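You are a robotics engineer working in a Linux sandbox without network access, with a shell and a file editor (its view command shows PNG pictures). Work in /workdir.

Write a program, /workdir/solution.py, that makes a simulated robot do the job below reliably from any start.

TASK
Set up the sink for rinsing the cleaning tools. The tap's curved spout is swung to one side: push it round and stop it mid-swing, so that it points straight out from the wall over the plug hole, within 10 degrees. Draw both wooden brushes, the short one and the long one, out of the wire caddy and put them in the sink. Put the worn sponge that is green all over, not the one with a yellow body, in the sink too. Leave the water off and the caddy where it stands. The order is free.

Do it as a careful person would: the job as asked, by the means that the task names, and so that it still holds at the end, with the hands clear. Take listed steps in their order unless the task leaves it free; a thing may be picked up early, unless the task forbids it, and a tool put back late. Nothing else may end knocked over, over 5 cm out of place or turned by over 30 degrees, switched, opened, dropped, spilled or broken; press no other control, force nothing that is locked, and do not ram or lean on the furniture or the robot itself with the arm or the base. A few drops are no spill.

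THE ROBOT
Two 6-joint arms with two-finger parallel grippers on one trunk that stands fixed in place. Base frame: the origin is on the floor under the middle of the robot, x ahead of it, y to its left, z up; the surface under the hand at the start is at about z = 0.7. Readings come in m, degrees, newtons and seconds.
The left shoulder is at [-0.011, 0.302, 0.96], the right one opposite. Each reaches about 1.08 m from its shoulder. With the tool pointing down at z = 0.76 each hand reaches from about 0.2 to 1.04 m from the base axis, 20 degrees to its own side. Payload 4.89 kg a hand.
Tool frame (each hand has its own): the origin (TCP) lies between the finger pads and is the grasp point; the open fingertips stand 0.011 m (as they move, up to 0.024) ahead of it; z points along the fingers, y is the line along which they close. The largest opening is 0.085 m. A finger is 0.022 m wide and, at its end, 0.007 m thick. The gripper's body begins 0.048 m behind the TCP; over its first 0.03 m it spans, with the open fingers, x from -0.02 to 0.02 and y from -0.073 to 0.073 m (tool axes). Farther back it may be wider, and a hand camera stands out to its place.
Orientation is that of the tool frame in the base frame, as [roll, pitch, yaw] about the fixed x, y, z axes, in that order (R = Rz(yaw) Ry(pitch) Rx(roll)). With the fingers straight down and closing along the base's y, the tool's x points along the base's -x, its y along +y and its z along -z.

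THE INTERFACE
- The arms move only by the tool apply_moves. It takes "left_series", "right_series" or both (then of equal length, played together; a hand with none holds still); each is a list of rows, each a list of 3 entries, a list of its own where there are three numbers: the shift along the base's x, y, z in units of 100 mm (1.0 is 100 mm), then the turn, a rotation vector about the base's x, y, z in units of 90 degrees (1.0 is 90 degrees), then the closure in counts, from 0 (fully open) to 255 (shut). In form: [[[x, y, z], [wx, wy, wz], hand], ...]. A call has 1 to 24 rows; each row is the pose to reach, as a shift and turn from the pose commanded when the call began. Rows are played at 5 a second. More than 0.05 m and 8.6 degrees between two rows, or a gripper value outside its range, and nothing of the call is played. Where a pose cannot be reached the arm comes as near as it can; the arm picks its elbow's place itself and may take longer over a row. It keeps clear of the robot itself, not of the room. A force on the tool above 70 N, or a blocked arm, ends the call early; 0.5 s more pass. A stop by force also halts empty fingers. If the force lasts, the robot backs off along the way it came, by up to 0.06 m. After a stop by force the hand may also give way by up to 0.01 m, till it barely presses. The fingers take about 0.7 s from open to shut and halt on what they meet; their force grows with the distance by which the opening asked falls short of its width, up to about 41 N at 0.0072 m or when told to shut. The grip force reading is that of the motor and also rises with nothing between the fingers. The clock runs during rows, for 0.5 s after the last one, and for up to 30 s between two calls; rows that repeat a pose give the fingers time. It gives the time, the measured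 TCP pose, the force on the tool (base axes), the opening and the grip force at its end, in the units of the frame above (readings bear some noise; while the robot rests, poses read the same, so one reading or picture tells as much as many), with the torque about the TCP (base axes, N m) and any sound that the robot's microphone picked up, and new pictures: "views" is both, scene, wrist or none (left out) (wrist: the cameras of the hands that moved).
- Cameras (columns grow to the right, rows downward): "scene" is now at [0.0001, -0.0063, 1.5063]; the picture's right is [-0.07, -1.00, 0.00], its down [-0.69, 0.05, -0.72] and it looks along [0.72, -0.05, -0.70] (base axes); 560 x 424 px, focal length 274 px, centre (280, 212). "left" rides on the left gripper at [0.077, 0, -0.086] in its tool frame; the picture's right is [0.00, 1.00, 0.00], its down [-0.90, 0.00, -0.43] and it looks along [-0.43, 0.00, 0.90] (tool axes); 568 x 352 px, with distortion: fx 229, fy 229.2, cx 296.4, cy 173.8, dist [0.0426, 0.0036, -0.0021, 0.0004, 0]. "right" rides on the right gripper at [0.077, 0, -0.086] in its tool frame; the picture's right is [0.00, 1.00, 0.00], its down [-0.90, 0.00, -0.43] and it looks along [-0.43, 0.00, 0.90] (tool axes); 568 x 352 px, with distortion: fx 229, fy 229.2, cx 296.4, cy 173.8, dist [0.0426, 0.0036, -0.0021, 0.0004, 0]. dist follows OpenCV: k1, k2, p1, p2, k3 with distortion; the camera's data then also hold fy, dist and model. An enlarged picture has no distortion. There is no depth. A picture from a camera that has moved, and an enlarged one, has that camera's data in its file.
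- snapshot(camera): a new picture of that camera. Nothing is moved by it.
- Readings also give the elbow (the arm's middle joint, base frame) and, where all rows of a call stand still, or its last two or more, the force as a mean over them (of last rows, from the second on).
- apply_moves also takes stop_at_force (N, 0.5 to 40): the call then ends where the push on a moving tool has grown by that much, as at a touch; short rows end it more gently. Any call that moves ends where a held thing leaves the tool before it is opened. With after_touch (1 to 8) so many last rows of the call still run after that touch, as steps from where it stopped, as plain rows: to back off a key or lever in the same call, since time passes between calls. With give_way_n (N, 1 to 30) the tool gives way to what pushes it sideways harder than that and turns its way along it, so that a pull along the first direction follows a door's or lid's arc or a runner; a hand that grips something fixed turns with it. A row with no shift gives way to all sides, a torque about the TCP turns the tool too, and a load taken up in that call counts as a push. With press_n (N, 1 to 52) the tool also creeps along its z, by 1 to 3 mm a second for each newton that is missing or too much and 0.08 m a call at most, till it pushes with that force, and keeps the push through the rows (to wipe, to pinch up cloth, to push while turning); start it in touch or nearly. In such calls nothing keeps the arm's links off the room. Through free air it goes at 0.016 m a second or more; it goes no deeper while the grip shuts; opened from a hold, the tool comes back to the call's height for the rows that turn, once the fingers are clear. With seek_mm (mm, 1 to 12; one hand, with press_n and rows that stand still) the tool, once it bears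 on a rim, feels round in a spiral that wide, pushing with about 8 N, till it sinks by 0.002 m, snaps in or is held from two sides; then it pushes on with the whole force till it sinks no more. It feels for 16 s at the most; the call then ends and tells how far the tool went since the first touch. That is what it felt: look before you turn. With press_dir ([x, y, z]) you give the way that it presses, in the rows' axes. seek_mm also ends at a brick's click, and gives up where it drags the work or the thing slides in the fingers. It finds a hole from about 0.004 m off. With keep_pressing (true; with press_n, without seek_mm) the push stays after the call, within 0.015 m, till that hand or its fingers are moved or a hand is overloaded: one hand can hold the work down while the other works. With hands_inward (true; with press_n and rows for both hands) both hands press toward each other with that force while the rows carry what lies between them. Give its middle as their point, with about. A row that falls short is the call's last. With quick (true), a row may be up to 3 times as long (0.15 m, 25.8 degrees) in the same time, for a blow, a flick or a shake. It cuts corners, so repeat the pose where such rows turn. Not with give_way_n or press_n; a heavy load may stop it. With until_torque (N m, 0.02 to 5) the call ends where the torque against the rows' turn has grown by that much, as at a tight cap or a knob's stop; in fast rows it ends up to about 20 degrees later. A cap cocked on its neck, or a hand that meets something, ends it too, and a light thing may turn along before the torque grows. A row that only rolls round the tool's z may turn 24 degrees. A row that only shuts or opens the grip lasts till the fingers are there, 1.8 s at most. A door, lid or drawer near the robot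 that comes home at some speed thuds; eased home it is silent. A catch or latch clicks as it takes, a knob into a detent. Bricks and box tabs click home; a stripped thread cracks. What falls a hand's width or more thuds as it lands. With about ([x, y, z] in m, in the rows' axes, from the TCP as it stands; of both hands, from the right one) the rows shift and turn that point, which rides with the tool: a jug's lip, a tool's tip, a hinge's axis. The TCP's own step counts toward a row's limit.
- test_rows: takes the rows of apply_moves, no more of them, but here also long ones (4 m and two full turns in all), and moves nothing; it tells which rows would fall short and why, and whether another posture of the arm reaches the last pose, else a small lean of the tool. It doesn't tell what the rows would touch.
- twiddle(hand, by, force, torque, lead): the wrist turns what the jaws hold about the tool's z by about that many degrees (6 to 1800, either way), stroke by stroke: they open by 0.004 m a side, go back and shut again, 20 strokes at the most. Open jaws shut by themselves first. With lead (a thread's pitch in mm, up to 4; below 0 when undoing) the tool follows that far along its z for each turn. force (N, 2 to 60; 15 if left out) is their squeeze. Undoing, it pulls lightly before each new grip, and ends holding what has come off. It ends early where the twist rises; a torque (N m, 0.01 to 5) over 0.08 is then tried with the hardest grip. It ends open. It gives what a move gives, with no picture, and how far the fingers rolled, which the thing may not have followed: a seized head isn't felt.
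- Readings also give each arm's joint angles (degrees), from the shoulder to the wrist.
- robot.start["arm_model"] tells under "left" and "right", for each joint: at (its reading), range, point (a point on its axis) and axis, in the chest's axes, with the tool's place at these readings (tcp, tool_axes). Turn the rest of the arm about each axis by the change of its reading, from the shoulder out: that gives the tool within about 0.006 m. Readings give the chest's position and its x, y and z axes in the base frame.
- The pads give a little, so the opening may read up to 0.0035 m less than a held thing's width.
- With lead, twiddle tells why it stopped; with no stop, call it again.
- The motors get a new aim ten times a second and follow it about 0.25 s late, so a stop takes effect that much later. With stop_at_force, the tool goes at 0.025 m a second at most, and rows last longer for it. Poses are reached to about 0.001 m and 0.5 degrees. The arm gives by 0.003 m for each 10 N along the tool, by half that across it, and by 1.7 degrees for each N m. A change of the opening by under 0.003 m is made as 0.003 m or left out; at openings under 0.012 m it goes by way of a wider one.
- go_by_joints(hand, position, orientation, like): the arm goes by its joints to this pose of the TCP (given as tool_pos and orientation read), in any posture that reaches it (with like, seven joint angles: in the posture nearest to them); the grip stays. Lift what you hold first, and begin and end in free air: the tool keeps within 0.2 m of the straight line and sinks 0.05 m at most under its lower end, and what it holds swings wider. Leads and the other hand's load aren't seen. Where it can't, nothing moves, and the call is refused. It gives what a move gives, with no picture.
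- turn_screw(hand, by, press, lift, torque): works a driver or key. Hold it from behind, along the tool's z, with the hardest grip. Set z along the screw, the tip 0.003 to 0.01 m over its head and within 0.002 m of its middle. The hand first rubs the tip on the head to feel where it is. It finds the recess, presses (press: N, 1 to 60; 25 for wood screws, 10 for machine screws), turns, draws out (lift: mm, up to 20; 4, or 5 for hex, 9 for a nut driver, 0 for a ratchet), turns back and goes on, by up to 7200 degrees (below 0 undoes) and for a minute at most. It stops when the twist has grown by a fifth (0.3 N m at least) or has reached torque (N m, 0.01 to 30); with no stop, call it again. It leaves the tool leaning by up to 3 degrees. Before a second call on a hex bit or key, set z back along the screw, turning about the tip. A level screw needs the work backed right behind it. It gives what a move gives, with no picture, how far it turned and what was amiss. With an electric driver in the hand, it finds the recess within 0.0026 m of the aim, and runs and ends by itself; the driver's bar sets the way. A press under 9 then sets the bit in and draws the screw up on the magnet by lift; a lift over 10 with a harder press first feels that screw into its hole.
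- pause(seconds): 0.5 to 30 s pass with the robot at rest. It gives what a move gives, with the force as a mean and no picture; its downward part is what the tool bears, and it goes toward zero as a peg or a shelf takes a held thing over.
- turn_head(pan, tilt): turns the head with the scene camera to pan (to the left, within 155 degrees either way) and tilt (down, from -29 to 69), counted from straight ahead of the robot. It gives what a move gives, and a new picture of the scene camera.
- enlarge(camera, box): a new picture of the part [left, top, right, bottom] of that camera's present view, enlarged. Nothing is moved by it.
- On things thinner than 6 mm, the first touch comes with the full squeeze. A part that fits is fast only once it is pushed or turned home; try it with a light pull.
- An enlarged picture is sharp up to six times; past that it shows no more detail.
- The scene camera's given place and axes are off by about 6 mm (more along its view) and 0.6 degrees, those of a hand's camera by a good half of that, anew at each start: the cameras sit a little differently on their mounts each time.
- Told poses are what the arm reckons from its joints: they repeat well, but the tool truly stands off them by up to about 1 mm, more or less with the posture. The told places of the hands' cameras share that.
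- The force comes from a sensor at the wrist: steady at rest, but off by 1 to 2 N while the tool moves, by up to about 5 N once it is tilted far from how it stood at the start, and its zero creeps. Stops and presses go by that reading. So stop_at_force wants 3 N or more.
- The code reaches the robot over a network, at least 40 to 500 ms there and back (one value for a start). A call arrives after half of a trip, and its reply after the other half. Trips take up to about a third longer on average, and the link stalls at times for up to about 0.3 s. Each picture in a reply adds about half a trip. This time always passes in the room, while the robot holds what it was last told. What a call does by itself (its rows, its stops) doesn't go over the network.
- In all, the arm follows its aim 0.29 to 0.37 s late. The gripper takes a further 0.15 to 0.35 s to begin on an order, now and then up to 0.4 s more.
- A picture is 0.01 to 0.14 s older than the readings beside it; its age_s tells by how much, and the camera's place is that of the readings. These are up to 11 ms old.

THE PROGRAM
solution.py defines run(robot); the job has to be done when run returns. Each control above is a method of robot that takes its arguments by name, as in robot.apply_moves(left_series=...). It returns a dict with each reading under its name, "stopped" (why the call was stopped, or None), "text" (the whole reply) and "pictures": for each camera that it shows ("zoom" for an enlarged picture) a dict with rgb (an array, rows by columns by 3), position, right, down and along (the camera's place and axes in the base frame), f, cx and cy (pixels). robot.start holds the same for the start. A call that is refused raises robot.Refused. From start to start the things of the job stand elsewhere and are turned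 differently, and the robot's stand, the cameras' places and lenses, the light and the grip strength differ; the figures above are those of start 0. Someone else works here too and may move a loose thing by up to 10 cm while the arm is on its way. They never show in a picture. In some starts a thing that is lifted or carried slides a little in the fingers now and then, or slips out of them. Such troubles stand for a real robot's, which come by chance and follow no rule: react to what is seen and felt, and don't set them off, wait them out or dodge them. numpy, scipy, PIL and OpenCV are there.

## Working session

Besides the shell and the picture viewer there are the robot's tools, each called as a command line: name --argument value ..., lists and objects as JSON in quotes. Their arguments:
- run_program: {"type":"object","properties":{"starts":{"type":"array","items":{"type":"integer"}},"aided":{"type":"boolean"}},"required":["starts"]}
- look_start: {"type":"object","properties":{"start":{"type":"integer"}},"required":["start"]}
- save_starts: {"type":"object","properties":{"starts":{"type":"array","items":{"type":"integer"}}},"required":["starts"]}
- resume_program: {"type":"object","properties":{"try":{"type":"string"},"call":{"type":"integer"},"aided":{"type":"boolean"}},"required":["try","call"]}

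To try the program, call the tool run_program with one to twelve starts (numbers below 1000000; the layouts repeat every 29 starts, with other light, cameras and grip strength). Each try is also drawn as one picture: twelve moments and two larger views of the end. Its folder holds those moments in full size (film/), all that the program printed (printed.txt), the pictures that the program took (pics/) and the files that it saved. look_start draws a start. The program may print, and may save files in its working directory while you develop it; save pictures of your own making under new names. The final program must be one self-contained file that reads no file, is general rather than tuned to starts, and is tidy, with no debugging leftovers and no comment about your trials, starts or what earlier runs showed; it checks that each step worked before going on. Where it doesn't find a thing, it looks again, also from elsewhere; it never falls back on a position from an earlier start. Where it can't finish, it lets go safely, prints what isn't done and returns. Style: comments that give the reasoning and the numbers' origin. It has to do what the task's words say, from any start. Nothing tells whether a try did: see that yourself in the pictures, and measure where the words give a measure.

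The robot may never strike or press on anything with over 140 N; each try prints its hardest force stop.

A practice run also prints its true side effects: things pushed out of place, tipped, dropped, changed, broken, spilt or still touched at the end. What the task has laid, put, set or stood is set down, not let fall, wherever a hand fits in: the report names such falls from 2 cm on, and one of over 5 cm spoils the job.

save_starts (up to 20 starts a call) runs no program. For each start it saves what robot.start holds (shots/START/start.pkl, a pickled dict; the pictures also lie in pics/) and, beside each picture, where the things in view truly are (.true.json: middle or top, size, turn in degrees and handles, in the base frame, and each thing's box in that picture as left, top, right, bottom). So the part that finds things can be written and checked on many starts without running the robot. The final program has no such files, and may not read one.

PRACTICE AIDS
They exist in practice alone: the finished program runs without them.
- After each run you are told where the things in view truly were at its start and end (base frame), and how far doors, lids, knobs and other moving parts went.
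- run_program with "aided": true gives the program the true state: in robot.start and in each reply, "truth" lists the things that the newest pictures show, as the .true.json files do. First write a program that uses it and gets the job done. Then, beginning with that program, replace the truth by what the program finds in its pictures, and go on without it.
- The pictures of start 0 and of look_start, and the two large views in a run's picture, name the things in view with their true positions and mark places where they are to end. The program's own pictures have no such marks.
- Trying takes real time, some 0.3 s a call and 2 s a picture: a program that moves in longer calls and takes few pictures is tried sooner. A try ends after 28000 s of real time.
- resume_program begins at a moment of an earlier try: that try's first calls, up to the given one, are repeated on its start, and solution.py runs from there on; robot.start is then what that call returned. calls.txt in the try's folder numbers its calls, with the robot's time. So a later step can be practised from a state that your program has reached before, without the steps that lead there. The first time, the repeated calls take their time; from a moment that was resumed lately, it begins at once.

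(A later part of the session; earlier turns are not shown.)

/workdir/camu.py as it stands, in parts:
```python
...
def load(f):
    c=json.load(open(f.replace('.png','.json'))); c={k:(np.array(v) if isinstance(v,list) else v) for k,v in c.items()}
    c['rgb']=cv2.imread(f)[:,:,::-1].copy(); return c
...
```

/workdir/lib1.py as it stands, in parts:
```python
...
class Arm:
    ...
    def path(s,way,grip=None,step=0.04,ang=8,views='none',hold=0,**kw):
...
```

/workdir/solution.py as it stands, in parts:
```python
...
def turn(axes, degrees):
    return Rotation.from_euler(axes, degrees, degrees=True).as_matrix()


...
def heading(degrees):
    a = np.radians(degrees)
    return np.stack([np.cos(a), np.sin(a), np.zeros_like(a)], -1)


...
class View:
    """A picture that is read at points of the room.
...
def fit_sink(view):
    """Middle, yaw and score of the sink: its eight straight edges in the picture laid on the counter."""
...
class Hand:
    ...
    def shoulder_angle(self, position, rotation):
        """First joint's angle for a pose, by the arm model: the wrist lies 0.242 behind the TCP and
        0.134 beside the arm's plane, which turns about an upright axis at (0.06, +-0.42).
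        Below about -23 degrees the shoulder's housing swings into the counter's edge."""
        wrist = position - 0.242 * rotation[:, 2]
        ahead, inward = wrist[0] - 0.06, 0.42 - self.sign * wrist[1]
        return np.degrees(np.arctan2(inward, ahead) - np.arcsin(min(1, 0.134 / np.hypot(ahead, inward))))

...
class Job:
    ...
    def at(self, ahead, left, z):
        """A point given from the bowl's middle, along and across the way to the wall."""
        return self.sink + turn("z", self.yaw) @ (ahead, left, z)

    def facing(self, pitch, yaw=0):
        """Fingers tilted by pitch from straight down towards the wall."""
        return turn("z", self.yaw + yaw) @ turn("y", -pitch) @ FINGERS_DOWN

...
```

run_program --starts '[401,402,403,404,405,406,407,408,409,410,411,412]' --aided false

```text
start 401: the program ran to its end; ended at 184 s after 101 calls; force stops 0; side effects: none; picture: runs/019_start401/film.png
truly, at the start (base frame, m): tap spout middle [0.708, -0.257, 1.193], turned to 50.0 degrees (shut 0.0, open 55.0); wooden dish brush middle [0.81, -0.36, 1.03], turned 146.0 degrees; sink bowl top [0.513, -0.185, 0.7], turned -90.0 degrees; coconut fibre pot brush middle [0.762, -0.365, 1.004], turned 130.0 degrees; worn stained sponge middle [0.32, 0.266, 0.916]
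truly, at the end (base frame, m): tap spout middle [0.673, -0.183, 1.193], turned to 0.3 degrees (shut 0.0, open 55.0); wooden dish brush middle [0.81, -0.36, 1.03], turned 146.0 degrees; sink bowl top [0.513, -0.185, 0.7], turned -90.0 degrees; coconut fibre pot brush middle [0.762, -0.365, 1.004], turned 130.0 degrees; worn stained sponge middle [0.473, -0.022, 0.716]; dish cloth middle [0.383, 0.472, 0.912], its own corners [[0.352, 0.511, 0.901], [0.326, 0.42, 0.901], [0.456, 0.4, 0.901], [0.478, 0.605, 0.904]], 32% lying open; tap lever middle [0.782, -0.27, 1.033], turned to 0.0 degrees (shut 0.0, open 18.0); tap heat hub middle [0.77, -0.245, 0.997], turned to -0.0 degrees (shut 0.0, open 70.0); soap pump middle [0.791, -0.474, 1.051], slid to -0.0 (shut 0.0, open 0.011)
truly, parts that move: tap spout turns from 0 (shut) to 55 (open) degrees: 50 at the start, 0.3 to 50 on the way, 0.3 at the end; tap lever turns from 0 (shut) to 18 (open) degrees: 0 at the start, 0 to 0 on the way, 0 at the end; soap pump slides from 0 (shut) to 11 (open) mm: -0 at the start, -0 to -0 on the way, -0 at the end; tap heat hub turns from 0 (shut) to 70 (open) degrees: -0 at the start, -0 to -0 on the way, -0 at the end; clip jaw turns from -20 (shut) to 24 (open) degrees: -0 at the start, -0 to -0 on the way, -0 at the end; dishwasher program dial turns from 0 (shut) to 240 (open) degrees: 0 at the start, 0 to 0 on the way, 0 at the end; left sink cupboard door turns from 0 (shut) to 108 (open) degrees: 0 at the start, 0 to 0 on the way, 0 at the end
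Not done: the short brush is not in the sink (the right shoulder would meet the counter).
Not done: the long brush is not in the sink (the right shoulder would meet the counter).

start 402: the program ran to its end; ended at 199 s after 98 calls; force stops 0; side effects: none; picture: runs/019_start402/film.png
truly, at the start (base frame, m): tap spout middle [0.708, -0.207, 1.193], turned to 50.0 degrees (shut 0.0, open 55.0); wooden dish brush middle [0.81, -0.31, 1.03], turned 146.0 degrees; sink bowl top [0.513, -0.135, 0.7], turned -90.0 degrees; coconut fibre pot brush middle [0.762, -0.315, 1.004], turned 130.0 degrees; worn stained sponge middle [0.712, 0.34, 0.916]
truly, at the end (base frame, m): tap spout middle [0.673, -0.133, 1.193], turned to 0.2 degrees (shut 0.0, open 55.0); wooden dish brush middle [0.465, -0.258, 0.721], turned 178.0 degrees; sink bowl top [0.513, -0.135, 0.7], turned -90.0 degrees; coconut fibre pot brush middle [0.485, -0.358, 0.732], turned 56.0 degrees; worn stained sponge middle [0.476, 0.024, 0.716]; dish cloth middle [0.383, 0.522, 0.912], its own corners [[0.352, 0.561, 0.901], [0.326, 0.47, 0.901], [0.456, 0.45, 0.901], [0.478, 0.655, 0.904]], 32% lying open; soap pump middle [0.791, -0.424, 1.051], slid to -0.0 (shut 0.0, open 0.011); tap lever middle [0.782, -0.22, 1.033], turned to 0.0 degrees (shut 0.0, open 18.0); pump collar middle [0.798, -0.424, 0.985], turned -90.0 degrees; tap heat hub middle [0.77, -0.195, 0.997], turned to -0.0 degrees (shut 0.0, open 70.0); clip jaw middle [0.722, -0.385, 0.923], turned to -0.0 degrees (shut -20.0, open 24.0)
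truly, parts that move: tap spout turns from 0 (shut) to 55 (open) degrees: 50 at the start, 0.2 to 50 on the way, 0.2 at the end; soap pump slides from 0 (shut) to 11 (open) mm: -0 at the start, -0 to -0 on the way, -0 at the end; tap lever turns from 0 (shut) to 18 (open) degrees: 0 at the start, 0 to 0 on the way, 0 at the end; tap heat hub turns from 0 (shut) to 70 (open) degrees: -0 at the start, -0 to -0 on the way, -0 at the end; clip jaw turns from -20 (shut) to 24 (open) degrees: -0 at the start, -0 to -0 on the way, -0 at the end; right sink cupboard door turns from 0 (shut) to 108 (open) degrees: 0 at the start, 0 to 0 on the way, 0 at the end; dishwasher wall switch turns from -10 (shut) to 10 (open) degrees: 10 at the start, 10 to 10 on the way, 10 at the end; left sink cupboard door turns from 0 (shut) to 108 (open) degrees: 0 at the start, 0 to 0 on the way, 0 at the end

start 403: the program ran to its end; ended at 204 s after 96 calls; force stops 0; side effects: none; picture: runs/019_start403/film.png
truly, at the start (base frame, m): tap spout middle [0.708, -0.157, 1.193], turned to 50.0 degrees (shut 0.0, open 55.0); wooden dish brush middle [0.81, -0.26, 1.03], turned 146.0 degrees; sink bowl top [0.513, -0.085, 0.7], turned -90.0 degrees; coconut fibre pot brush middle [0.762, -0.265, 1.004], turned 130.0 degrees; worn stained sponge middle [0.427, 0.405, 0.916]
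truly, at the end (base frame, m): tap spout middle [0.673, -0.082, 1.193], turned to -0.0 degrees (shut 0.0, open 55.0); wooden dish brush middle [0.461, -0.209, 0.721], turned 179.0 degrees; sink bowl top [0.513, -0.085, 0.7], turned -90.0 degrees; coconut fibre pot brush middle [0.483, -0.303, 0.732], turned 54.0 degrees; worn stained sponge middle [0.477, 0.073, 0.716]; soap pump middle [0.789, -0.373, 1.051], slid to -0.0 (shut 0.0, open 0.011); pump collar middle [0.797, -0.374, 0.985], turned -89.0 degrees; tap lever middle [0.782, -0.17, 1.033], turned to 0.0 degrees (shut 0.0, open 18.0); clip jaw middle [0.722, -0.335, 0.923], turned to -0.0 degrees (shut -20.0, open 24.0); dish cloth middle [0.383, 0.572, 0.912], its own corners [[0.352, 0.611, 0.901], [0.326, 0.52, 0.901], [0.456, 0.5, 0.901], [0.478, 0.705, 0.904]], 32% lying open; wire hanging clip middle [0.745, -0.334, 0.934], turned -89.0 degrees
truly, parts that move: tap spout turns from 0 (shut) to 55 (open) degrees: 50 at the start, -0 to 50 on the way, -0 at the end; soap pump slides from 0 (shut) to 11 (open) mm: -0 at the start, -0 to -0 on the way, -0 at the end; tap lever turns from 0 (shut) to 18 (open) degrees: 0 at the start, 0 to 0 on the way, 0 at the end; tap heat hub turns from 0 (shut) to 70 (open) degrees: -0 at the start, -0 to -0 on the way, -0 at the end; clip jaw turns from -20 (shut) to 24 (open) degrees: -0 at the start, -0 to -0 on the way, -0 at the end; right sink cupboard door turns from 0 (shut) to 108 (open) degrees: 0 at the start, 0 to 0 on the way, 0 at the end; dishwasher program dial turns from 0 (shut) to 240 (open) degrees: 0 at the start, 0 to 0 on the way, 0 at the end; left sink cupboard door turns from 0 (shut) to 108 (open) degrees: 0 at the start, 0 to 0 on the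 way, 0 at the end

start 404: the program ran to its end; ended at 183 s after 96 calls; force stops 0; side effects: none; picture: runs/019_start404/film.png
truly, at the start (base frame, m): tap spout middle [0.758, -0.157, 1.193], turned to 50.0 degrees (shut 0.0, open 55.0); wooden dish brush middle [0.86, -0.26, 1.03], turned 146.0 degrees; sink bowl top [0.563, -0.085, 0.7], turned -90.0 degrees; coconut fibre pot brush middle [0.812, -0.265, 1.004], turned 130.0 degrees; worn stained sponge middle [0.479, 0.389, 0.916]
truly, at the end (base frame, m): tap spout middle [0.723, -0.084, 1.193], turned to 0.7 degrees (shut 0.0, open 55.0); wooden dish brush middle [0.519, -0.209, 0.721], turned 180.0 degrees; sink bowl top [0.563, -0.085, 0.7], turned -90.0 degrees; coconut fibre pot brush middle [0.538, -0.306, 0.732], turned 53.0 degrees; worn stained sponge middle [0.523, 0.076, 0.716]; dish cloth middle [0.433, 0.572, 0.912], its own corners [[0.402, 0.611, 0.901], [0.376, 0.52, 0.901], [0.506, 0.5, 0.901], [0.528, 0.705, 0.904]], 32% lying open
truly, parts that move: tap spout turns from 0 (shut) to 55 (open) degrees: 50 at the start, 0.7 to 50 on the way, 0.7 at the end; soap pump slides from 0 (shut) to 11 (open) mm: -0 at the start, -0 to -0 on the way, -0 at the end; tap lever turns from 0 (shut) to 18 (open) degrees: 0 at the start, 0 to 0 on the way, 0 at the end; tap heat hub turns from 0 (shut) to 70 (open) degrees: -0 at the start, -0 to -0 on the way, -0 at the end; clip jaw turns from -20 (shut) to 24 (open) degrees: -0 at the start, -0 to -0 on the way, -0 at the end; right sink cupboard door turns from 0 (shut) to 108 (open) degrees: 0 at the start, 0 to 0 on the way, 0 at the end; dishwasher program dial turns from 0 (shut) to 240 (open) degrees: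 0 at the start, 0 to 0 on the way, 0 at the end; left sink cupboard door turns from 0 (shut) to 108 (open) degrees: 0 at the start, 0 to 0 on the way, 0 at the end

start 405: the program ran to its end; ended at 191 s after 96 calls; force stops 0; side effects: none; picture: runs/019_start405/film.png
truly, at the start (base frame, m): tap spout middle [0.708, -0.257, 1.193], turned to 50.0 degrees (shut 0.0, open 55.0); wooden dish brush middle [0.81, -0.36, 1.03], turned 146.0 degrees; sink bowl top [0.513, -0.185, 0.7], turned -90.0 degrees; coconut fibre pot brush middle [0.762, -0.365, 1.004], turned 130.0 degrees; worn stained sponge middle [0.606, 0.265, 0.916]
truly, at the end (base frame, m): tap spout middle [0.673, -0.182, 1.193], turned to -0.4 degrees (shut 0.0, open 55.0); wooden dish brush middle [0.463, -0.302, 0.721], turned 178.0 degrees; sink bowl top [0.513, -0.185, 0.7], turned -90.0 degrees; coconut fibre pot brush middle [0.484, -0.398, 0.732], turned 47.0 degrees; worn stained sponge middle [0.476, -0.017, 0.716]; dish cloth middle [0.383, 0.472, 0.912], its own corners [[0.352, 0.511, 0.901], [0.326, 0.42, 0.901], [0.456, 0.4, 0.901], [0.478, 0.605, 0.904]], 32% lying open; tap lever middle [0.782, -0.27, 1.033], turned to 0.0 degrees (shut 0.0, open 18.0); tap heat hub middle [0.77, -0.245, 0.997], turned to -0.0 degrees (shut 0.0, open 70.0); soap pump middle [0.79, -0.474, 1.051], slid to -0.0 (shut 0.0, open 0.011)
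truly, parts that move: tap spout turns from 0 (shut) to 55 (open) degrees: 50 at the start, -0.4 to 50 on the way, -0.4 at the end; tap lever turns from 0 (shut) to 18 (open) degrees: 0 at the start, 0 to 0 on the way, 0 at the end; soap pump slides from 0 (shut) to 11 (open) mm: -0 at the start, -0 to -0 on the way, -0 at the end; tap heat hub turns from 0 (shut) to 70 (open) degrees: -0 at the start, -0 to -0 on the way, -0 at the end; clip jaw turns from -20 (shut) to 24 (open) degrees: -0 at the start, -0 to -0 on the way, -0 at the end; right sink cupboard door turns from 0 (shut) to 108 (open) degrees: 0 at the start, 0 to 0 on the way, 0 at the end; dishwasher wall switch turns from -10 (shut) to 10 (open) degrees: 10 at the start, 10 to 10 on the way, 10 at the end; left sink cupboard door turns from 0 (shut) to 108 (open) degrees: 0 at the start, 0 to 0 on the way, 0 at the end

start 406: the program ran to its end; ended at 195 s after 95 calls; force stops 0; side effects: none; picture: runs/019_start406/film.png
truly, at the start (base frame, m): tap spout middle [0.708, -0.207, 1.193], turned to 50.0 degrees (shut 0.0, open 55.0); wooden dish brush middle [0.81, -0.31, 1.03], turned 146.0 degrees; sink bowl top [0.513, -0.135, 0.7], turned -90.0 degrees; coconut fibre pot brush middle [0.762, -0.315, 1.004], turned 130.0 degrees; worn stained sponge middle [0.437, 0.335, 0.916]; tap lever middle [0.782, -0.22, 1.033], turned to 0.0 degrees (shut 0.0, open 18.0); soap pump middle [0.791, -0.424, 1.051], slid to -0.0 (shut 0.0, open 0.011); tap heat hub middle [0.77, -0.195, 0.997], turned to -0.0 degrees (shut 0.0, open 70.0); pump collar middle [0.798, -0.424, 0.985], turned -91.0 degrees; clip jaw middle [0.723, -0.384, 0.924], turned to -0.0 degrees (shut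 -20.0, open 24.0); wire hanging clip middle [0.747, -0.383, 0.935], turned -90.0 degrees; wooden chopping board middle [0.881, -0.24, 1.093], turned -90.0 degrees; soap dispenser middle [0.798, -0.424, 0.98], turned -91.0 degrees; wire sink caddy middle [0.805, -0.366, 0.958], turned -90.0 degrees
truly, at the end (base frame, m): tap spout middle [0.673, -0.133, 1.193], turned to 0.3 degrees (shut 0.0, open 55.0); wooden dish brush middle [0.464, -0.258, 0.721], turned 179.0 degrees; sink bowl top [0.513, -0.135, 0.7], turned -90.0 degrees; coconut fibre pot brush middle [0.485, -0.355, 0.732], turned 55.0 degrees; worn stained sponge middle [0.476, 0.026, 0.716]; dish cloth middle [0.383, 0.522, 0.912], its own corners [[0.352, 0.561, 0.901], [0.326, 0.47, 0.901], [0.456, 0.45, 0.901], [0.478, 0.655, 0.904]], 32% lying open; soap pump middle [0.791, -0.424, 1.051], slid to -0.0 (shut 0.0, open 0.011); tap lever middle [0.782, -0.22, 1.033], turned to 0.0 degrees (shut 0.0, open 18.0); pump collar middle [0.798, -0.424, 0.985], turned -91.0 degrees; tap heat hub middle [0.77, -0.195, 0.997], turned to -0.0 degrees (shut 0.0, open 70.0); clip jaw middle [0.723, -0.384, 0.924], turned to -0.0 degrees (shut -20.0, open 24.0)
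truly, parts that move: tap spout turns from 0 (shut) to 55 (open) degrees: 50 at the start, 0.3 to 50 on the way, 0.3 at the end; tap lever turns from 0 (shut) to 18 (open) degrees: 0 at the start, 0 to 0 on the way, 0 at the end; soap pump slides from 0 (shut) to 11 (open) mm: -0 at the start, -0 to -0 on the way, -0 at the end; tap heat hub turns from 0 (shut) to 70 (open) degrees: -0 at the start, -0 to -0 on the way, -0 at the end; clip jaw turns from -20 (shut) to 24 (open) degrees: -0 at the start, -0 to -0 on the way, -0 at the end; right sink cupboard door turns from 0 (shut) to 108 (open) degrees: 0 at the start, 0 to 0 on the way, 0 at the end; dishwasher program dial turns from 0 (shut) to 240 (open) degrees: 0 at the start, 0 to 0 on the way, 0 at the end; left sink cupboard door turns from 0 (shut) to 108 (open) degrees: 0 at the start, 0 to 0 on the way, 0 at the end

start 407: the program ran to its end; ended at 209 s after 95 calls; force stops 0; side effects: none; picture: runs/019_start407/film.png
truly, at the start (base frame, m): tap spout middle [0.708, -0.257, 1.193], turned to 50.0 degrees (shut 0.0, open 55.0); wooden dish brush middle [0.81, -0.36, 1.03], turned 146.0 degrees; sink bowl top [0.513, -0.185, 0.7], turned -90.0 degrees; coconut fibre pot brush middle [0.762, -0.365, 1.004], turned 130.0 degrees; worn stained sponge middle [0.398, 0.29, 0.916]
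truly, at the end (base frame, m): tap spout middle [0.673, -0.181, 1.193], turned to -0.5 degrees (shut 0.0, open 55.0); wooden dish brush middle [0.463, -0.307, 0.721], turned 179.0 degrees; sink bowl top [0.513, -0.185, 0.7], turned -90.0 degrees; coconut fibre pot brush middle [0.485, -0.4, 0.732], turned 51.0 degrees; worn stained sponge middle [0.478, -0.023, 0.716]; dish cloth middle [0.383, 0.472, 0.912], its own corners [[0.352, 0.511, 0.901], [0.326, 0.42, 0.901], [0.456, 0.4, 0.901], [0.478, 0.605, 0.904]], 32% lying open; tap lever middle [0.782, -0.27, 1.033], turned to 0.0 degrees (shut 0.0, open 18.0); tap heat hub middle [0.77, -0.245, 0.997], turned to -0.0 degrees (shut 0.0, open 70.0); soap pump middle [0.791, -0.473, 1.051], slid to -0.0 (shut 0.0, open 0.011)
truly, parts that move: tap spout turns from 0 (shut) to 55 (open) degrees: 50 at the start, -0.5 to 50 on the way, -0.5 at the end; tap lever turns from 0 (shut) to 18 (open) degrees: 0 at the start, 0 to 0 on the way, 0 at the end; soap pump slides from 0 (shut) to 11 (open) mm: -0 at the start, -0 to -0 on the way, -0 at the end; tap heat hub turns from 0 (shut) to 70 (open) degrees: -0 at the start, -0 to -0 on the way, -0 at the end; clip jaw turns from -20 (shut) to 24 (open) degrees: -0 at the start, -0 to -0 on the way, -0 at the end; right sink cupboard door turns from 0 (shut) to 108 (open) degrees: 0 at the start, 0 to 0 on the way, 0 at the end; dishwasher program dial turns from 0 (shut) to 240 (open) degrees: 0 at the start, 0 to 0 on the way, 0 at the end; left sink cupboard door turns from 0 (shut) to 108 (open) degrees: 0 at the start, 0 to 0 on the way, 0 at the end

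start 408: the program ran to its end; ended at 197 s after 96 calls; force stops 0; side effects: none; picture: runs/019_start408/film.png
truly, at the start (base frame, m): tap spout middle [0.708, -0.257, 1.193], turned to 50.0 degrees (shut 0.0, open 55.0); wooden dish brush middle [0.81, -0.36, 1.03], turned 146.0 degrees; sink bowl top [0.513, -0.185, 0.7], turned -90.0 degrees; coconut fibre pot brush middle [0.762, -0.365, 1.004], turned 130.0 degrees; worn stained sponge middle [0.635, 0.289, 0.916]
truly, at the end (base frame, m): tap spout middle [0.673, -0.182, 1.193], turned to -0.2 degrees (shut 0.0, open 55.0); wooden dish brush middle [0.465, -0.303, 0.721], turned 179.0 degrees; sink bowl top [0.513, -0.185, 0.7], turned -90.0 degrees; coconut fibre pot brush middle [0.485, -0.402, 0.732], turned 56.0 degrees; worn stained sponge middle [0.475, -0.019, 0.716]; dish cloth middle [0.383, 0.472, 0.912], its own corners [[0.352, 0.511, 0.901], [0.326, 0.42, 0.901], [0.456, 0.4, 0.901], [0.478, 0.605, 0.904]], 32% lying open; tap lever middle [0.782, -0.27, 1.033], turned to 0.0 degrees (shut 0.0, open 18.0); tap heat hub middle [0.77, -0.245, 0.997], turned to -0.0 degrees (shut 0.0, open 70.0); soap pump middle [0.79, -0.474, 1.051], slid to -0.0 (shut 0.0, open 0.011)
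truly, parts that move: tap spout turns from 0 (shut) to 55 (open) degrees: 50 at the start, -0.2 to 50 on the way, -0.2 at the end; tap lever turns from 0 (shut) to 18 (open) degrees: 0 at the start, 0 to 0 on the way, 0 at the end; soap pump slides from 0 (shut) to 11 (open) mm: -0 at the start, -0 to -0 on the way, -0 at the end; tap heat hub turns from 0 (shut) to 70 (open) degrees: -0 at the start, -0 to -0 on the way, -0 at the end; clip jaw turns from -20 (shut) to 24 (open) degrees: -0 at the start, -0 to -0 on the way, -0 at the end; right sink cupboard door turns from 0 (shut) to 108 (open) degrees: 0 at the start, 0 to 0 on the way, 0 at the end; dishwasher wall switch turns from -10 (shut) to 10 (open) degrees: 10 at the start, 10 to 10 on the way, 10 at the end; left sink cupboard door turns from 0 (shut) to 108 (open) degrees: 0 at the start, 0 to 0 on the way, 0 at the end

start 409: the program ran to its end; ended at 192 s after 96 calls; force stops 0; side effects: none; picture: runs/019_start409/film.png
truly, at the start (base frame, m): tap spout middle [0.708, -0.207, 1.193], turned to 50.0 degrees (shut 0.0, open 55.0); wooden dish brush middle [0.81, -0.31, 1.03], turned 146.0 degrees; sink bowl top [0.513, -0.135, 0.7], turned -90.0 degrees; coconut fibre pot brush middle [0.762, -0.315, 1.004], turned 130.0 degrees; worn stained sponge middle [0.401, 0.345, 0.916]
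truly, at the end (base frame, m): tap spout middle [0.673, -0.132, 1.193], turned to -0.2 degrees (shut 0.0, open 55.0); wooden dish brush middle [0.468, -0.253, 0.721], turned -180.0 degrees; sink bowl top [0.513, -0.135, 0.7], turned -90.0 degrees; coconut fibre pot brush middle [0.487, -0.352, 0.732], turned 53.0 degrees; worn stained sponge middle [0.478, 0.03, 0.716]; dish cloth middle [0.383, 0.522, 0.912], its own corners [[0.352, 0.561, 0.901], [0.326, 0.47, 0.901], [0.456, 0.45, 0.901], [0.478, 0.655, 0.904]], 32% lying open; soap pump middle [0.79, -0.423, 1.051], slid to -0.0 (shut 0.0, open 0.011); tap lever middle [0.782, -0.22, 1.033], turned to 0.0 degrees (shut 0.0, open 18.0); pump collar middle [0.797, -0.424, 0.985], turned -90.0 degrees; tap heat hub middle [0.77, -0.195, 0.997], turned to -0.0 degrees (shut 0.0, open 70.0); clip jaw middle [0.722, -0.385, 0.923], turned to -0.0 degrees (shut -20.0, open 24.0)
truly, parts that move: tap spout turns from 0 (shut) to 55 (open) degrees: 50 at the start, -0.2 to 50 on the way, -0.2 at the end; soap pump slides from 0 (shut) to 11 (open) mm: -0 at the start, -0 to -0 on the way, -0 at the end; tap lever turns from 0 (shut) to 18 (open) degrees: 0 at the start, 0 to 0 on the way, 0 at the end; tap heat hub turns from 0 (shut) to 70 (open) degrees: -0 at the start, -0 to -0 on the way, -0 at the end; clip jaw turns from -20 (shut) to 24 (open) degrees: -0 at the start, -0 to -0 on the way, -0 at the end; right sink cupboard door turns from 0 (shut) to 108 (open) degrees: 0 at the start, 0 to 0 on the way, 0 at the end; dishwasher program dial turns from 0 (shut) to 240 (open) degrees: 0 at the start, 0 to 0 on the way, 0 at the end; left sink cupboard door turns from 0 (shut) to 108 (open) degrees: 0 at the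 start, 0 to 0 on the way, 0 at the end

start 410: the program ran to its end; ended at 180 s after 95 calls; force stops 0; side effects: none; picture: runs/019_start410/film.png
truly, at the start (base frame, m): tap spout middle [0.708, -0.207, 1.193], turned to 50.0 degrees (shut 0.0, open 55.0); wooden dish brush middle [0.81, -0.31, 1.03], turned 146.0 degrees; sink bowl top [0.513, -0.135, 0.7], turned -90.0 degrees; coconut fibre pot brush middle [0.762, -0.315, 1.004], turned 130.0 degrees; worn stained sponge middle [0.507, 0.35, 0.916]
truly, at the end (base frame, m): tap spout middle [0.673, -0.134, 1.193], turned to 0.7 degrees (shut 0.0, open 55.0); wooden dish brush middle [0.467, -0.259, 0.721], turned 180.0 degrees; sink bowl top [0.513, -0.135, 0.7], turned -90.0 degrees; coconut fibre pot brush middle [0.485, -0.354, 0.732], turned 53.0 degrees; worn stained sponge middle [0.477, 0.023, 0.716]; dish cloth middle [0.383, 0.522, 0.912], its own corners [[0.352, 0.561, 0.901], [0.326, 0.47, 0.901], [0.456, 0.45, 0.901], [0.478, 0.655, 0.904]], 32% lying open; soap pump middle [0.791, -0.424, 1.051], slid to -0.0 (shut 0.0, open 0.011); tap lever middle [0.782, -0.22, 1.033], turned to 0.0 degrees (shut 0.0, open 18.0); pump collar middle [0.798, -0.424, 0.985], turned -91.0 degrees; tap heat hub middle [0.77, -0.195, 0.997], turned to -0.0 degrees (shut 0.0, open 70.0); clip jaw middle [0.722, -0.384, 0.924], turned to -0.0 degrees (shut -20.0, open 24.0)
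truly, parts that move: tap spout turns from 0 (shut) to 55 (open) degrees: 50 at the start, 0.7 to 50 on the way, 0.7 at the end; soap pump slides from 0 (shut) to 11 (open) mm: -0 at the start, -0 to -0 on the way, -0 at the end; tap lever turns from 0 (shut) to 18 (open) degrees: 0 at the start, 0 to 0 on the way, 0 at the end; tap heat hub turns from 0 (shut) to 70 (open) degrees: -0 at the start, -0 to -0 on the way, -0 at the end; clip jaw turns from -20 (shut) to 24 (open) degrees: -0 at the start, -0 to -0 on the way, -0 at the end; right sink cupboard door turns from 0 (shut) to 108 (open) degrees: 0 at the start, 0 to 0 on the way, 0 at the end; dishwasher wall switch turns from -10 (shut) to 10 (open) degrees: 10 at the start, 10 to 10 on the way, 10 at the end; left sink cupboard door turns from 0 (shut) to 108 (open) degrees: 0 at the start, 0 to 0 on the way, 0 at the end

start 411: the program ran to its end; ended at 185 s after 96 calls; force stops 0; side effects: none; picture: runs/019_start411/film.png
truly, at the start (base frame, m): tap spout middle [0.708, -0.157, 1.193], turned to 50.0 degrees (shut 0.0, open 55.0); wooden dish brush middle [0.81, -0.26, 1.03], turned 146.0 degrees; sink bowl top [0.513, -0.085, 0.7], turned -90.0 degrees; coconut fibre pot brush middle [0.762, -0.265, 1.004], turned 130.0 degrees; worn stained sponge middle [0.376, 0.393, 0.916]; tap lever middle [0.782, -0.17, 1.033], turned to 0.0 degrees (shut 0.0, open 18.0); soap pump middle [0.791, -0.374, 1.051], slid to -0.0 (shut 0.0, open 0.011); tap heat hub middle [0.77, -0.145, 0.997], turned to -0.0 degrees (shut 0.0, open 70.0); pump collar middle [0.798, -0.374, 0.985], turned -91.0 degrees; clip jaw middle [0.723, -0.334, 0.924], turned to -0.0 degrees (shut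 -20.0, open 24.0); wire hanging clip middle [0.747, -0.333, 0.935], turned -90.0 degrees; wooden chopping board middle [0.881, -0.19, 1.093], turned -90.0 degrees; soap dispenser middle [0.798, -0.374, 0.98], turned -91.0 degrees; wire sink caddy middle [0.805, -0.317, 0.958], turned -90.0 degrees; striped knitted scrubber middle [0.728, -0.33, 0.86], its own corners [[0.726, -0.287, 0.813], [0.727, -0.363, 0.805], [0.735, -0.374, 0.906], [0.728, -0.299, 0.915]], 15% lying open
truly, at the end (base frame, m): tap spout middle [0.673, -0.083, 1.193], turned to 0.4 degrees (shut 0.0, open 55.0); wooden dish brush middle [0.465, -0.209, 0.721], turned 179.0 degrees; sink bowl top [0.513, -0.085, 0.7], turned -90.0 degrees; coconut fibre pot brush middle [0.486, -0.304, 0.732], turned 55.0 degrees; worn stained sponge middle [0.473, 0.077, 0.716]; soap pump middle [0.791, -0.373, 1.051], slid to -0.0 (shut 0.0, open 0.011); pump collar middle [0.798, -0.374, 0.985], turned -91.0 degrees; tap lever middle [0.782, -0.17, 1.033], turned to 0.0 degrees (shut 0.0, open 18.0); clip jaw middle [0.722, -0.334, 0.924], turned to -0.0 degrees (shut -20.0, open 24.0); dish cloth middle [0.383, 0.572, 0.912], its own corners [[0.352, 0.611, 0.901], [0.326, 0.52, 0.901], [0.456, 0.5, 0.901], [0.478, 0.705, 0.904]], 32% lying open; wire hanging clip middle [0.746, -0.333, 0.935], turned -90.0 degrees
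truly, parts that move: tap spout turns from 0 (shut) to 55 (open) degrees: 50 at the start, 0.4 to 50 on the way, 0.4 at the end; tap lever turns from 0 (shut) to 18 (open) degrees: 0 at the start, 0 to 0 on the way, 0 at the end; soap pump slides from 0 (shut) to 11 (open) mm: -0 at the start, -0 to -0 on the way, -0 at the end; tap heat hub turns from 0 (shut) to 70 (open) degrees: -0 at the start, -0 to -0 on the way, -0 at the end; clip jaw turns from -20 (shut) to 24 (open) degrees: -0 at the start, -0 to -0 on the way, -0 at the end; right sink cupboard door turns from 0 (shut) to 108 (open) degrees: 0 at the start, 0 to 0 on the way, 0 at the end; left sink cupboard door turns from 0 (shut) to 108 (open) degrees: 0 at the start, 0 to 0 on the way, 0 at the end

start 412: the program ran to its end; ended at 191 s after 96 calls; force stops 0; side effects: none; picture: runs/019_start412/film.png
truly, at the start (base frame, m): tap spout middle [0.708, -0.207, 1.193], turned to 50.0 degrees (shut 0.0, open 55.0); wooden dish brush middle [0.81, -0.31, 1.03], turned 146.0 degrees; sink bowl top [0.513, -0.135, 0.7], turned -90.0 degrees; coconut fibre pot brush middle [0.762, -0.315, 1.004], turned 130.0 degrees; worn stained sponge middle [0.323, 0.334, 0.916]; soap pump middle [0.791, -0.424, 1.051], slid to -0.0 (shut 0.0, open 0.011); pump collar middle [0.798, -0.424, 0.985], turned -91.0 degrees; tap lever middle [0.782, -0.22, 1.033], turned to 0.0 degrees (shut 0.0, open 18.0); clip jaw middle [0.723, -0.384, 0.924], turned to -0.0 degrees (shut -20.0, open 24.0); wire hanging clip middle [0.747, -0.383, 0.935], turned -90.0 degrees; soap dispenser middle [0.798, -0.424, 0.98], turned -91.0 degrees; wire sink caddy middle [0.805, -0.367, 0.958], turned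 -90.0 degrees; wooden chopping board middle [0.881, -0.24, 1.093], turned -90.0 degrees; striped knitted scrubber middle [0.728, -0.38, 0.86], its own corners [[0.726, -0.337, 0.813], [0.727, -0.413, 0.805], [0.735, -0.424, 0.906], [0.728, -0.349, 0.915]], 15% lying open
truly, at the end (base frame, m): tap spout middle [0.673, -0.131, 1.193], turned to -0.6 degrees (shut 0.0, open 55.0); wooden dish brush middle [0.464, -0.252, 0.721], turned 179.0 degrees; sink bowl top [0.513, -0.135, 0.7], turned -90.0 degrees; coconut fibre pot brush middle [0.482, -0.348, 0.732], turned 53.0 degrees; worn stained sponge middle [0.477, 0.031, 0.716]; dish cloth middle [0.383, 0.522, 0.912], its own corners [[0.352, 0.561, 0.901], [0.326, 0.47, 0.901], [0.456, 0.45, 0.901], [0.478, 0.655, 0.904]], 32% lying open; soap pump middle [0.789, -0.423, 1.051], slid to -0.0 (shut 0.0, open 0.011); tap lever middle [0.782, -0.22, 1.033], turned to 0.0 degrees (shut 0.0, open 18.0); pump collar middle [0.796, -0.423, 0.985], turned -88.0 degrees; tap heat hub middle [0.77, -0.195, 0.997], turned to -0.0 degrees (shut 0.0, open 70.0); clip jaw middle [0.721, -0.386, 0.922], turned to -0.0 degrees (shut -20.0, open 24.0)
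truly, parts that move: tap spout turns from 0 (shut) to 55 (open) degrees: 50 at the start, -0.6 to 50 on the way, -0.6 at the end; soap pump slides from 0 (shut) to 11 (open) mm: -0 at the start, -0 to -0 on the way, -0 at the end; tap lever turns from 0 (shut) to 18 (open) degrees: 0 at the start, 0 to 0 on the way, 0 at the end; clip jaw turns from -20 (shut) to 24 (open) degrees: -0 at the start, -0 to -0 on the way, -0 at the end; tap heat hub turns from 0 (shut) to 70 (open) degrees: -0 at the start, -0 to -0 on the way, -0 at the end; right sink cupboard door turns from 0 (shut) to 108 (open) degrees: 0 at the start, 0 to 0 on the way, 0 at the end; dishwasher program dial turns from 0 (shut) to 240 (open) degrees: 0 at the start, 0 to 0 on the way, 0 at the end; left sink cupboard door turns from 0 (shut) to 108 (open) degrees: 0 at the start, 0 to 0 on the way, 0 at the end
```

View /workdir/runs/019_start401/film.png

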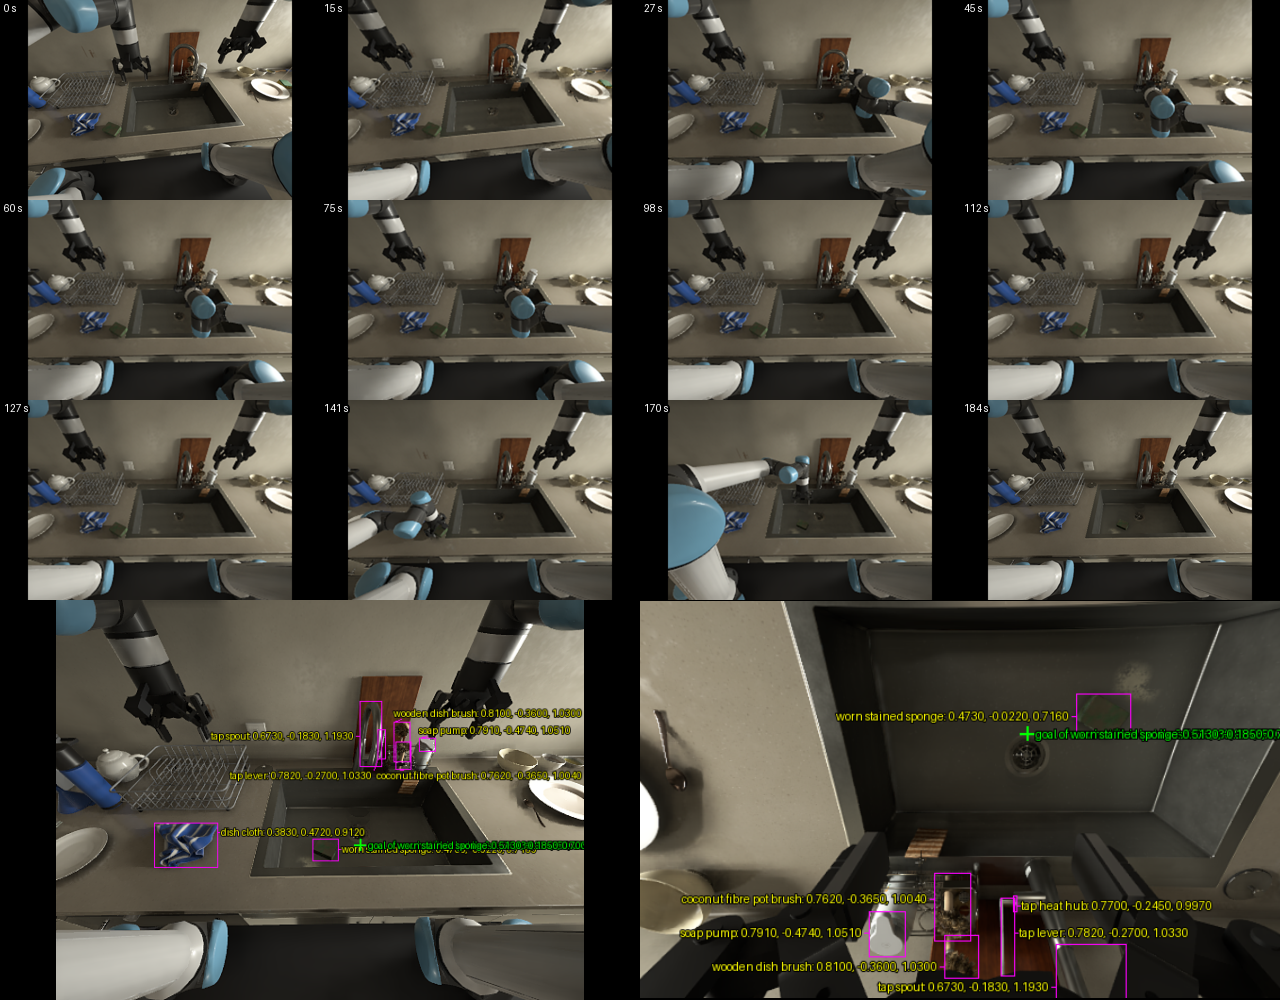

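```bash
cd /workdir && cat runs/019_start401/calls.txt | cut -c1-220 | sed -n 1,110p; ls runs/019_start401 runs/019_start401/pics; cat dev.py; cat summ.py
```

```text
1 1.6 s apply_moves
2 4.4 s apply_moves
3 4.6 s snapshot
4 7.6 s apply_moves
5 9.2 s apply_moves
6 12.0 s apply_moves
7 12.2 s snapshot
8 15.2 s apply_moves
9 16.4 s turn_head
10 19.2 s apply_moves
11 22.1 s apply_moves
12 22.3 s snapshot
13 24.2 s apply_moves
14 24.4 s snapshot
15 27.2 s apply_moves
16 30.4 s apply_moves
17 38.9 s apply_moves
18 40.3 s apply_moves
19 41.7 s apply_moves
20 43.4 s apply_moves
21 43.5 s snapshot
22 45.4 s apply_moves
23 45.6 s snapshot
24 47.3 s apply_moves
25 49.0 s apply_moves
26 50.4 s apply_moves
27 53.6 s apply_moves
28 55.2 s apply_moves
29 58.0 s apply_moves
30 58.2 s snapshot
31 60.1 s apply_moves
32 60.3 s snapshot
33 62.0 s apply_moves
34 63.7 s apply_moves
35 65.1 s apply_moves
36 68.1 s apply_moves
37 69.8 s apply_moves
38 72.8 s apply_moves
39 72.9 s snapshot
40 74.9 s apply_moves
41 75.0 s snapshot
42 76.8 s apply_moves
43 78.4 s apply_moves
44 79.8 s apply_moves
45 82.8 s apply_moves
46 84.5 s apply_moves
47 87.6 s apply_moves
48 87.8 s snapshot
49 89.7 s apply_moves
50 89.8 s snapshot
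51 91.6 s apply_moves
52 93.2 s apply_moves
53 94.7 s apply_moves
54 97.7 s apply_moves
55 99.3 s apply_moves
56 102.1 s apply_moves
57 102.3 s snapshot
58 104.2 s apply_moves
59 104.4 s snapshot
60 106.1 s apply_moves
61 107.7 s apply_moves
62 109.2 s apply_moves
63 112.4 s apply_moves
64 114.0 s apply_moves
65 117.1 s apply_moves
66 117.2 s snapshot
67 119.1 s apply_moves
68 119.3 s snapshot
69 121.0 s apply_moves
70 122.7 s apply_moves
71 124.1 s apply_moves
72 127.1 s apply_moves
73 128.2 s apply_moves
74 129.8 s apply_moves
75 130.9 s turn_head
76 134.1 s apply_moves
77 134.2 s snapshot
78 136.7 s apply_moves
79 136.9 s snapshot
80 141.0 s apply_moves
81 141.2 s snapshot
82 143.8 s apply_moves
83 146.5 s apply_moves
84 150.3 s apply_moves
85 155.2 s apply_moves
86 157.9 s apply_moves
87 160.1 s apply_moves
88 161.3 s apply_moves
89 162.7 s apply_moves
90 162.9 s snapshot
91 164.8 s apply_moves
92 167.2 s apply_moves
93 170.1 s apply_moves
94 170.2 s snapshot
95 173.9 s apply_moves
96 175.5 s apply_moves
97 178.4 s apply_moves
98 178.5 s snapshot
99 180.4 s apply_moves
100 180.6 s snapshot
101 183.6 s apply_moves
runs/019_start401:
calls.txt
film
film.png
pics
printed.txt
solution.py

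runs/019_start401/pics:
000_left.json
000_left.png
000_right.json
000_right.png
000_scene.json
000_scene.png
003_left.json
003_left.png
008_right.json
008_right.png
011_scene.json
011_scene.png
015_right.json
015_right.png
017_right.json
017_right.png
026_right.json
026_right.png
029_right.json
029_right.png
037_right.json
037_right.png
040_right.json
040_right.png
048_right.json
048_right.png
051_right.json
051_right.png
059_right.json
059_right.png
062_right.json
062_right.png
070_right.json
070_right.png
073_right.json
073_right.png
081_right.json
081_right.png
084_right.json
084_right.png
092_scene.json
092_scene.png
094_left.json
094_left.png
096_left.json
096_left.png
099_left.json
099_left.png
110_left.json
110_left.png
115_left.json
115_left.png
119_right.json
119_right.png
122_right.json
122_right.png


_LOG = open("log.txt", "w")
def _fmt(a):
    if isinstance(a, np.ndarray): return str(np.round(a, 4).tolist())
    if isinstance(a, (float, np.floating)): return "%.4g" % a
    if isinstance(a, (tuple, list)): return "(" + ", ".join(map(_fmt, a)) + ")"
    return str(a)
def note(*a):
    _LOG.write(" ".join(map(_fmt, a)) + "\n"); _LOG.flush()
_run = run
class _Spy:
    def __init__(self, robot): self._r = robot; self._n = 0; self._c = open("trace.txt", "w"); self._t = {}
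    def __getattr__(self, name):
        f = getattr(self._r, name)
        if name in ("start", "Refused"): return f
        def call(**kw):
            r = f(**kw); self._n += 1
            side = "left" if "left_series" in kw else "right"
            if isinstance(r, dict) and "clock" in r and name == "apply_moves":
                extra = [l for l in r["text"].split("\n") if not l.startswith(("left", "right", "chest", "head", "clock"))]
                self._c.write(_fmt([self._n, side, r["clock"], r[side + "_tool_pos"], r[side + "_orientation"], r[side + "_ft_force"], r[side + "_grip_width"], r[side + "_gripper_force"], r[side + "_joint angles"][0], extra]) + "\n")
                if r["stopped"] and "as much as" not in r["stopped"]: note("STOP", self._n, r["clock"], r["stopped"], extra)
                elif any("sound" in l or "heard" in l for l in extra): note("SOUND", self._n, extra)
            for t in (r.get("truth") or []) if isinstance(r, dict) else []:
                if ("brush" in t["name"] or "worn" in t["name"]):
                    s = (t["centre"], t.get("tilt"), t.get("yaw"))
                    if self._t.get(t["name"]) != s: self._t[t["name"]] = s; self._c.write("      %d %s %s\n" % (self._n, t["name"][:6], s))
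            self._c.flush()
            return r
        return call
def run(robot):
    _run(_Spy(robot))
import sys,re,glob,numpy as np
# compact one-line-per-run digest of log.txt
for run in sorted(sum((glob.glob(a) for a in sys.argv[1:]),[])):
    L=open(run+'/log.txt').read().split('\n'); o=[run.split('start')[1].ljust(7)]
    for l in L:
        w=l.split()
        if not w: continue
        if w[0]=='lens': o.append('L'+re.search(r'\] ([\d.]+)',l)[1][:4])
        elif w[0]=='sink': o.append('S'+w[-1][:4])
        elif w[0]=='tap': o.append('T%.0f/%s'%(float(w[-2]),w[-1][:4]))
        elif w[0]=='standing': o.append('st%s/%s'%(w[-2][:4],w[-1][:4]))
        elif w[0]=='check': o.append('c'+w[-1][:4])
        elif w[0]=='lying': o.append('ly'+w[-1][:4])
        elif w[0]=='down': o.append('d%s%s'%(w[1][0],w[4][:5]))
        elif w[0]=='spot': o.append('sp'+'/'.join('%.2f'%v for v in sorted([f[2] for f in eval(l[5:].replace('))','),)') )])[::-1][:2]))
        elif w[0]=='sponge': o.append('g%s'%re.search(r'\] \S+ (\S+)',l)[1][:4])
        elif w[0]=='released': o.append('r%s/%s'%(w[1][:4],w[2][:4]))
        elif w[0]=='in': o.append('in'+'/'.join('%.2f'%v for v in sorted([f[2] for f in eval(l[8:].replace('))','),)'))])[::-1][:2]))
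        elif w[0] in('EXTRA','false'): o.append(l[:60])
        elif w[0] in('TROUBLE','STOP','SOUND','touch'): o.append('<<'+l[:150]+'>>')
    print(*o, open(run+'/printed.txt').read().strip())
```

```bash
cd /workdir && cat > margin.py <<'EOF'
import sys, json, numpy as np, cv2
from PIL import Image
import solution as S
def pic(run,name):
    d=json.load(open(f'{run}/pics/{name}.json')); d['rgb']=np.array(Image.open(f'{run}/pics/{name}.png').convert('RGB')); return d
for st in (401,405,407,408):
    run=f'runs/019_start{st}'
    import glob,os
    n=sorted(glob.glob(run+'/pics/*_scene.png'))[1]
    v=S.View(pic(run,os.path.basename(n)[:-4]))
    print(st,n,S.fit_sink(v))
class R: start={s+k:v for s in('left','right') for k,v in(('_tool_pos',[0,0,0]),('_orientation',[0,0,0]),('_grip_width',0),('_gripper_force',0))}
j=S.Job(R())
for ty in (-0.185,):
  for yaw in (-3,-2,-1,0,1,2,3):
    j.yaw=yaw; j.tap=np.array([0.77,ty,0]); j.sink=j.tap-S.TAP_BEHIND*S.heading(yaw)
    h=j.right
    o=[h.shoulder_angle(j.at(a,-0.17,1.1),j.facing(66)) for a in(-0.03,0.07)]
    near=j.tap+S.turn('z',yaw)@(0.02,-0.19,1.0)
    for y,hh in((2,0.01),(-22,0.01)):
        r=j.facing(66,y); o.append(h.shoulder_angle(near-0.13*r[:,2],r))
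    for lane in(-0.22,-0.12):
        for p in(-10,0,-20): o.append(h.shoulder_angle(j.at(-0.04,lane,0.9),j.facing(p)))
    for a,s,p in((-0.04, 0.17, -10), (-0.08, 0.21, 0), (0.0, 0.15, -20)): o.append(h.shoulder_angle(j.at(a,-s,1),j.facing(p)))
    print(ty,yaw,np.round(o,1))
EOF
python3 margin.py; grep -h "" runs/01[2367]_*/trace.txt 2>/dev/null | grep -v '^   ' | python3 -c "
import sys,re
m=[]
for l in sys.stdin:
    g=re.match(r'\((\d+), (\w+), ([\d.]+), \((.*?)\), \((.*?)\), \((.*?)\), (\S+), (\S+), (\S+),',l)
    if g: m.append((g[2],float(g[9]),g[4],g[5]))
for s in('left','right'):
    a=sorted([x for x in m if x[0]==s],key=lambda x:x[1]); print(s,len(a),a[:4],a[-4:])
"
```

```text
401 runs/019_start401/pics/011_scene.png (array([ 0.52562064, -0.18342014,  0.        ]), np.float64(0.5), np.float32(0.19445363))
405 runs/019_start405/pics/011_scene.png (array([ 0.51437467, -0.18849589,  0.        ]), np.float64(-0.5), np.float32(0.2051689))
407 runs/019_start407/pics/012_scene.png (array([ 0.508, -0.176,  0.   ]), np.float64(0.0), np.float32(0.16979817))
408 runs/019_start408/pics/011_scene.png (array([ 0.508, -0.184,  0.   ]), np.float64(0.0), np.float32(0.1954956))
-0.185 -3 [-13.3  -9.5 -12.9   7.3 -13.8 -15.  -12.9  -0.7  -0.5  -0.9  -7.2 -14.8
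  -4.3]
-0.185 -2 [-16.1 -10.9 -13.7   6.6 -14.3 -15.7 -13.3  -1.3  -1.2  -1.3  -7.8 -15.6
  -4.7]
-0.185 -1 [-18.8 -12.3 -14.4   5.9 -14.8 -16.3 -13.6  -1.8  -1.9  -1.8  -8.3 -16.4
  -5. ]
-0.185 0 [-21.3 -13.6 -15.1   5.2 -15.2 -16.8 -13.9  -2.4  -2.7  -2.2  -8.8 -17.2
  -5.3]
-0.185 1 [-23.8 -14.8 -15.8   4.5 -15.7 -17.4 -14.3  -3.   -3.4  -2.6  -9.3 -17.9
  -5.6]
-0.185 2 [-26.1 -16.  -16.5   3.8 -16.1 -17.9 -14.6  -3.5  -4.1  -3.   -9.8 -18.6
  -5.9]
-0.185 3 [-28.2 -17.2 -17.1   3.1 -16.4 -18.4 -14.8  -4.   -4.7  -3.5 -10.3 -19.3
  -6.2]
left 789 [('left', -17.8, '0.2969, 0.3549, 0.975', '-179.9, -0.1, -99.7'), ('left', -17.7, '0.3809, 0.3984, 0.9157', '180, 4.9, -111.6'), ('left', -17.7, '0.3813, 0.3988, 0.9247', '180, 4.9, -111.6'), ('left', -17.6, '0.2999, 0.4112, 0.9266', '176.9, 14.9, -117.6')] [('left', 35.4, '0.3876, 0.0234, 1.287', '180, 0, -180'), ('left', 35.4, '0.3876, 0.0235, 1.287', '180, 0, -180'), ('left', 36.1, '0.3876, 0.0155, 1.271', '-180, 0, -180'), ('left', 36.7, '0.3883, 0.0079, 1.269', '180, 0, -179.9')]
right 2109 [('right', -15.3, '0.4138, -0.3777, 1.274', '179.9, 0, -179.9'), ('right', -14.8, '0.6739, -0.3762, 1.067', '-180, 66.2, -177.7'), ('right', -14.6, '0.6765, -0.3747, 1.067', '179.8, 66.1, -177.7'), ('right', -14.6, '0.4695, -0.4, 0.7263', '-179.9, -10.8, 179.1')] [('right', 43.4, '0.4873, -0.0499, 1.13', '179.7, 70.2, 178.8'), ('right', 43.6, '0.4874, -0.0466, 1.13', '179.9, 70, 179.4'), ('right', 43.6, '0.4875, -0.0468, 1.13', '179.9, 70, 179.4'), ('right', 43.6, '0.4879, -0.0463, 1.129', '-179.7, 69.9, 179.6')]
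```

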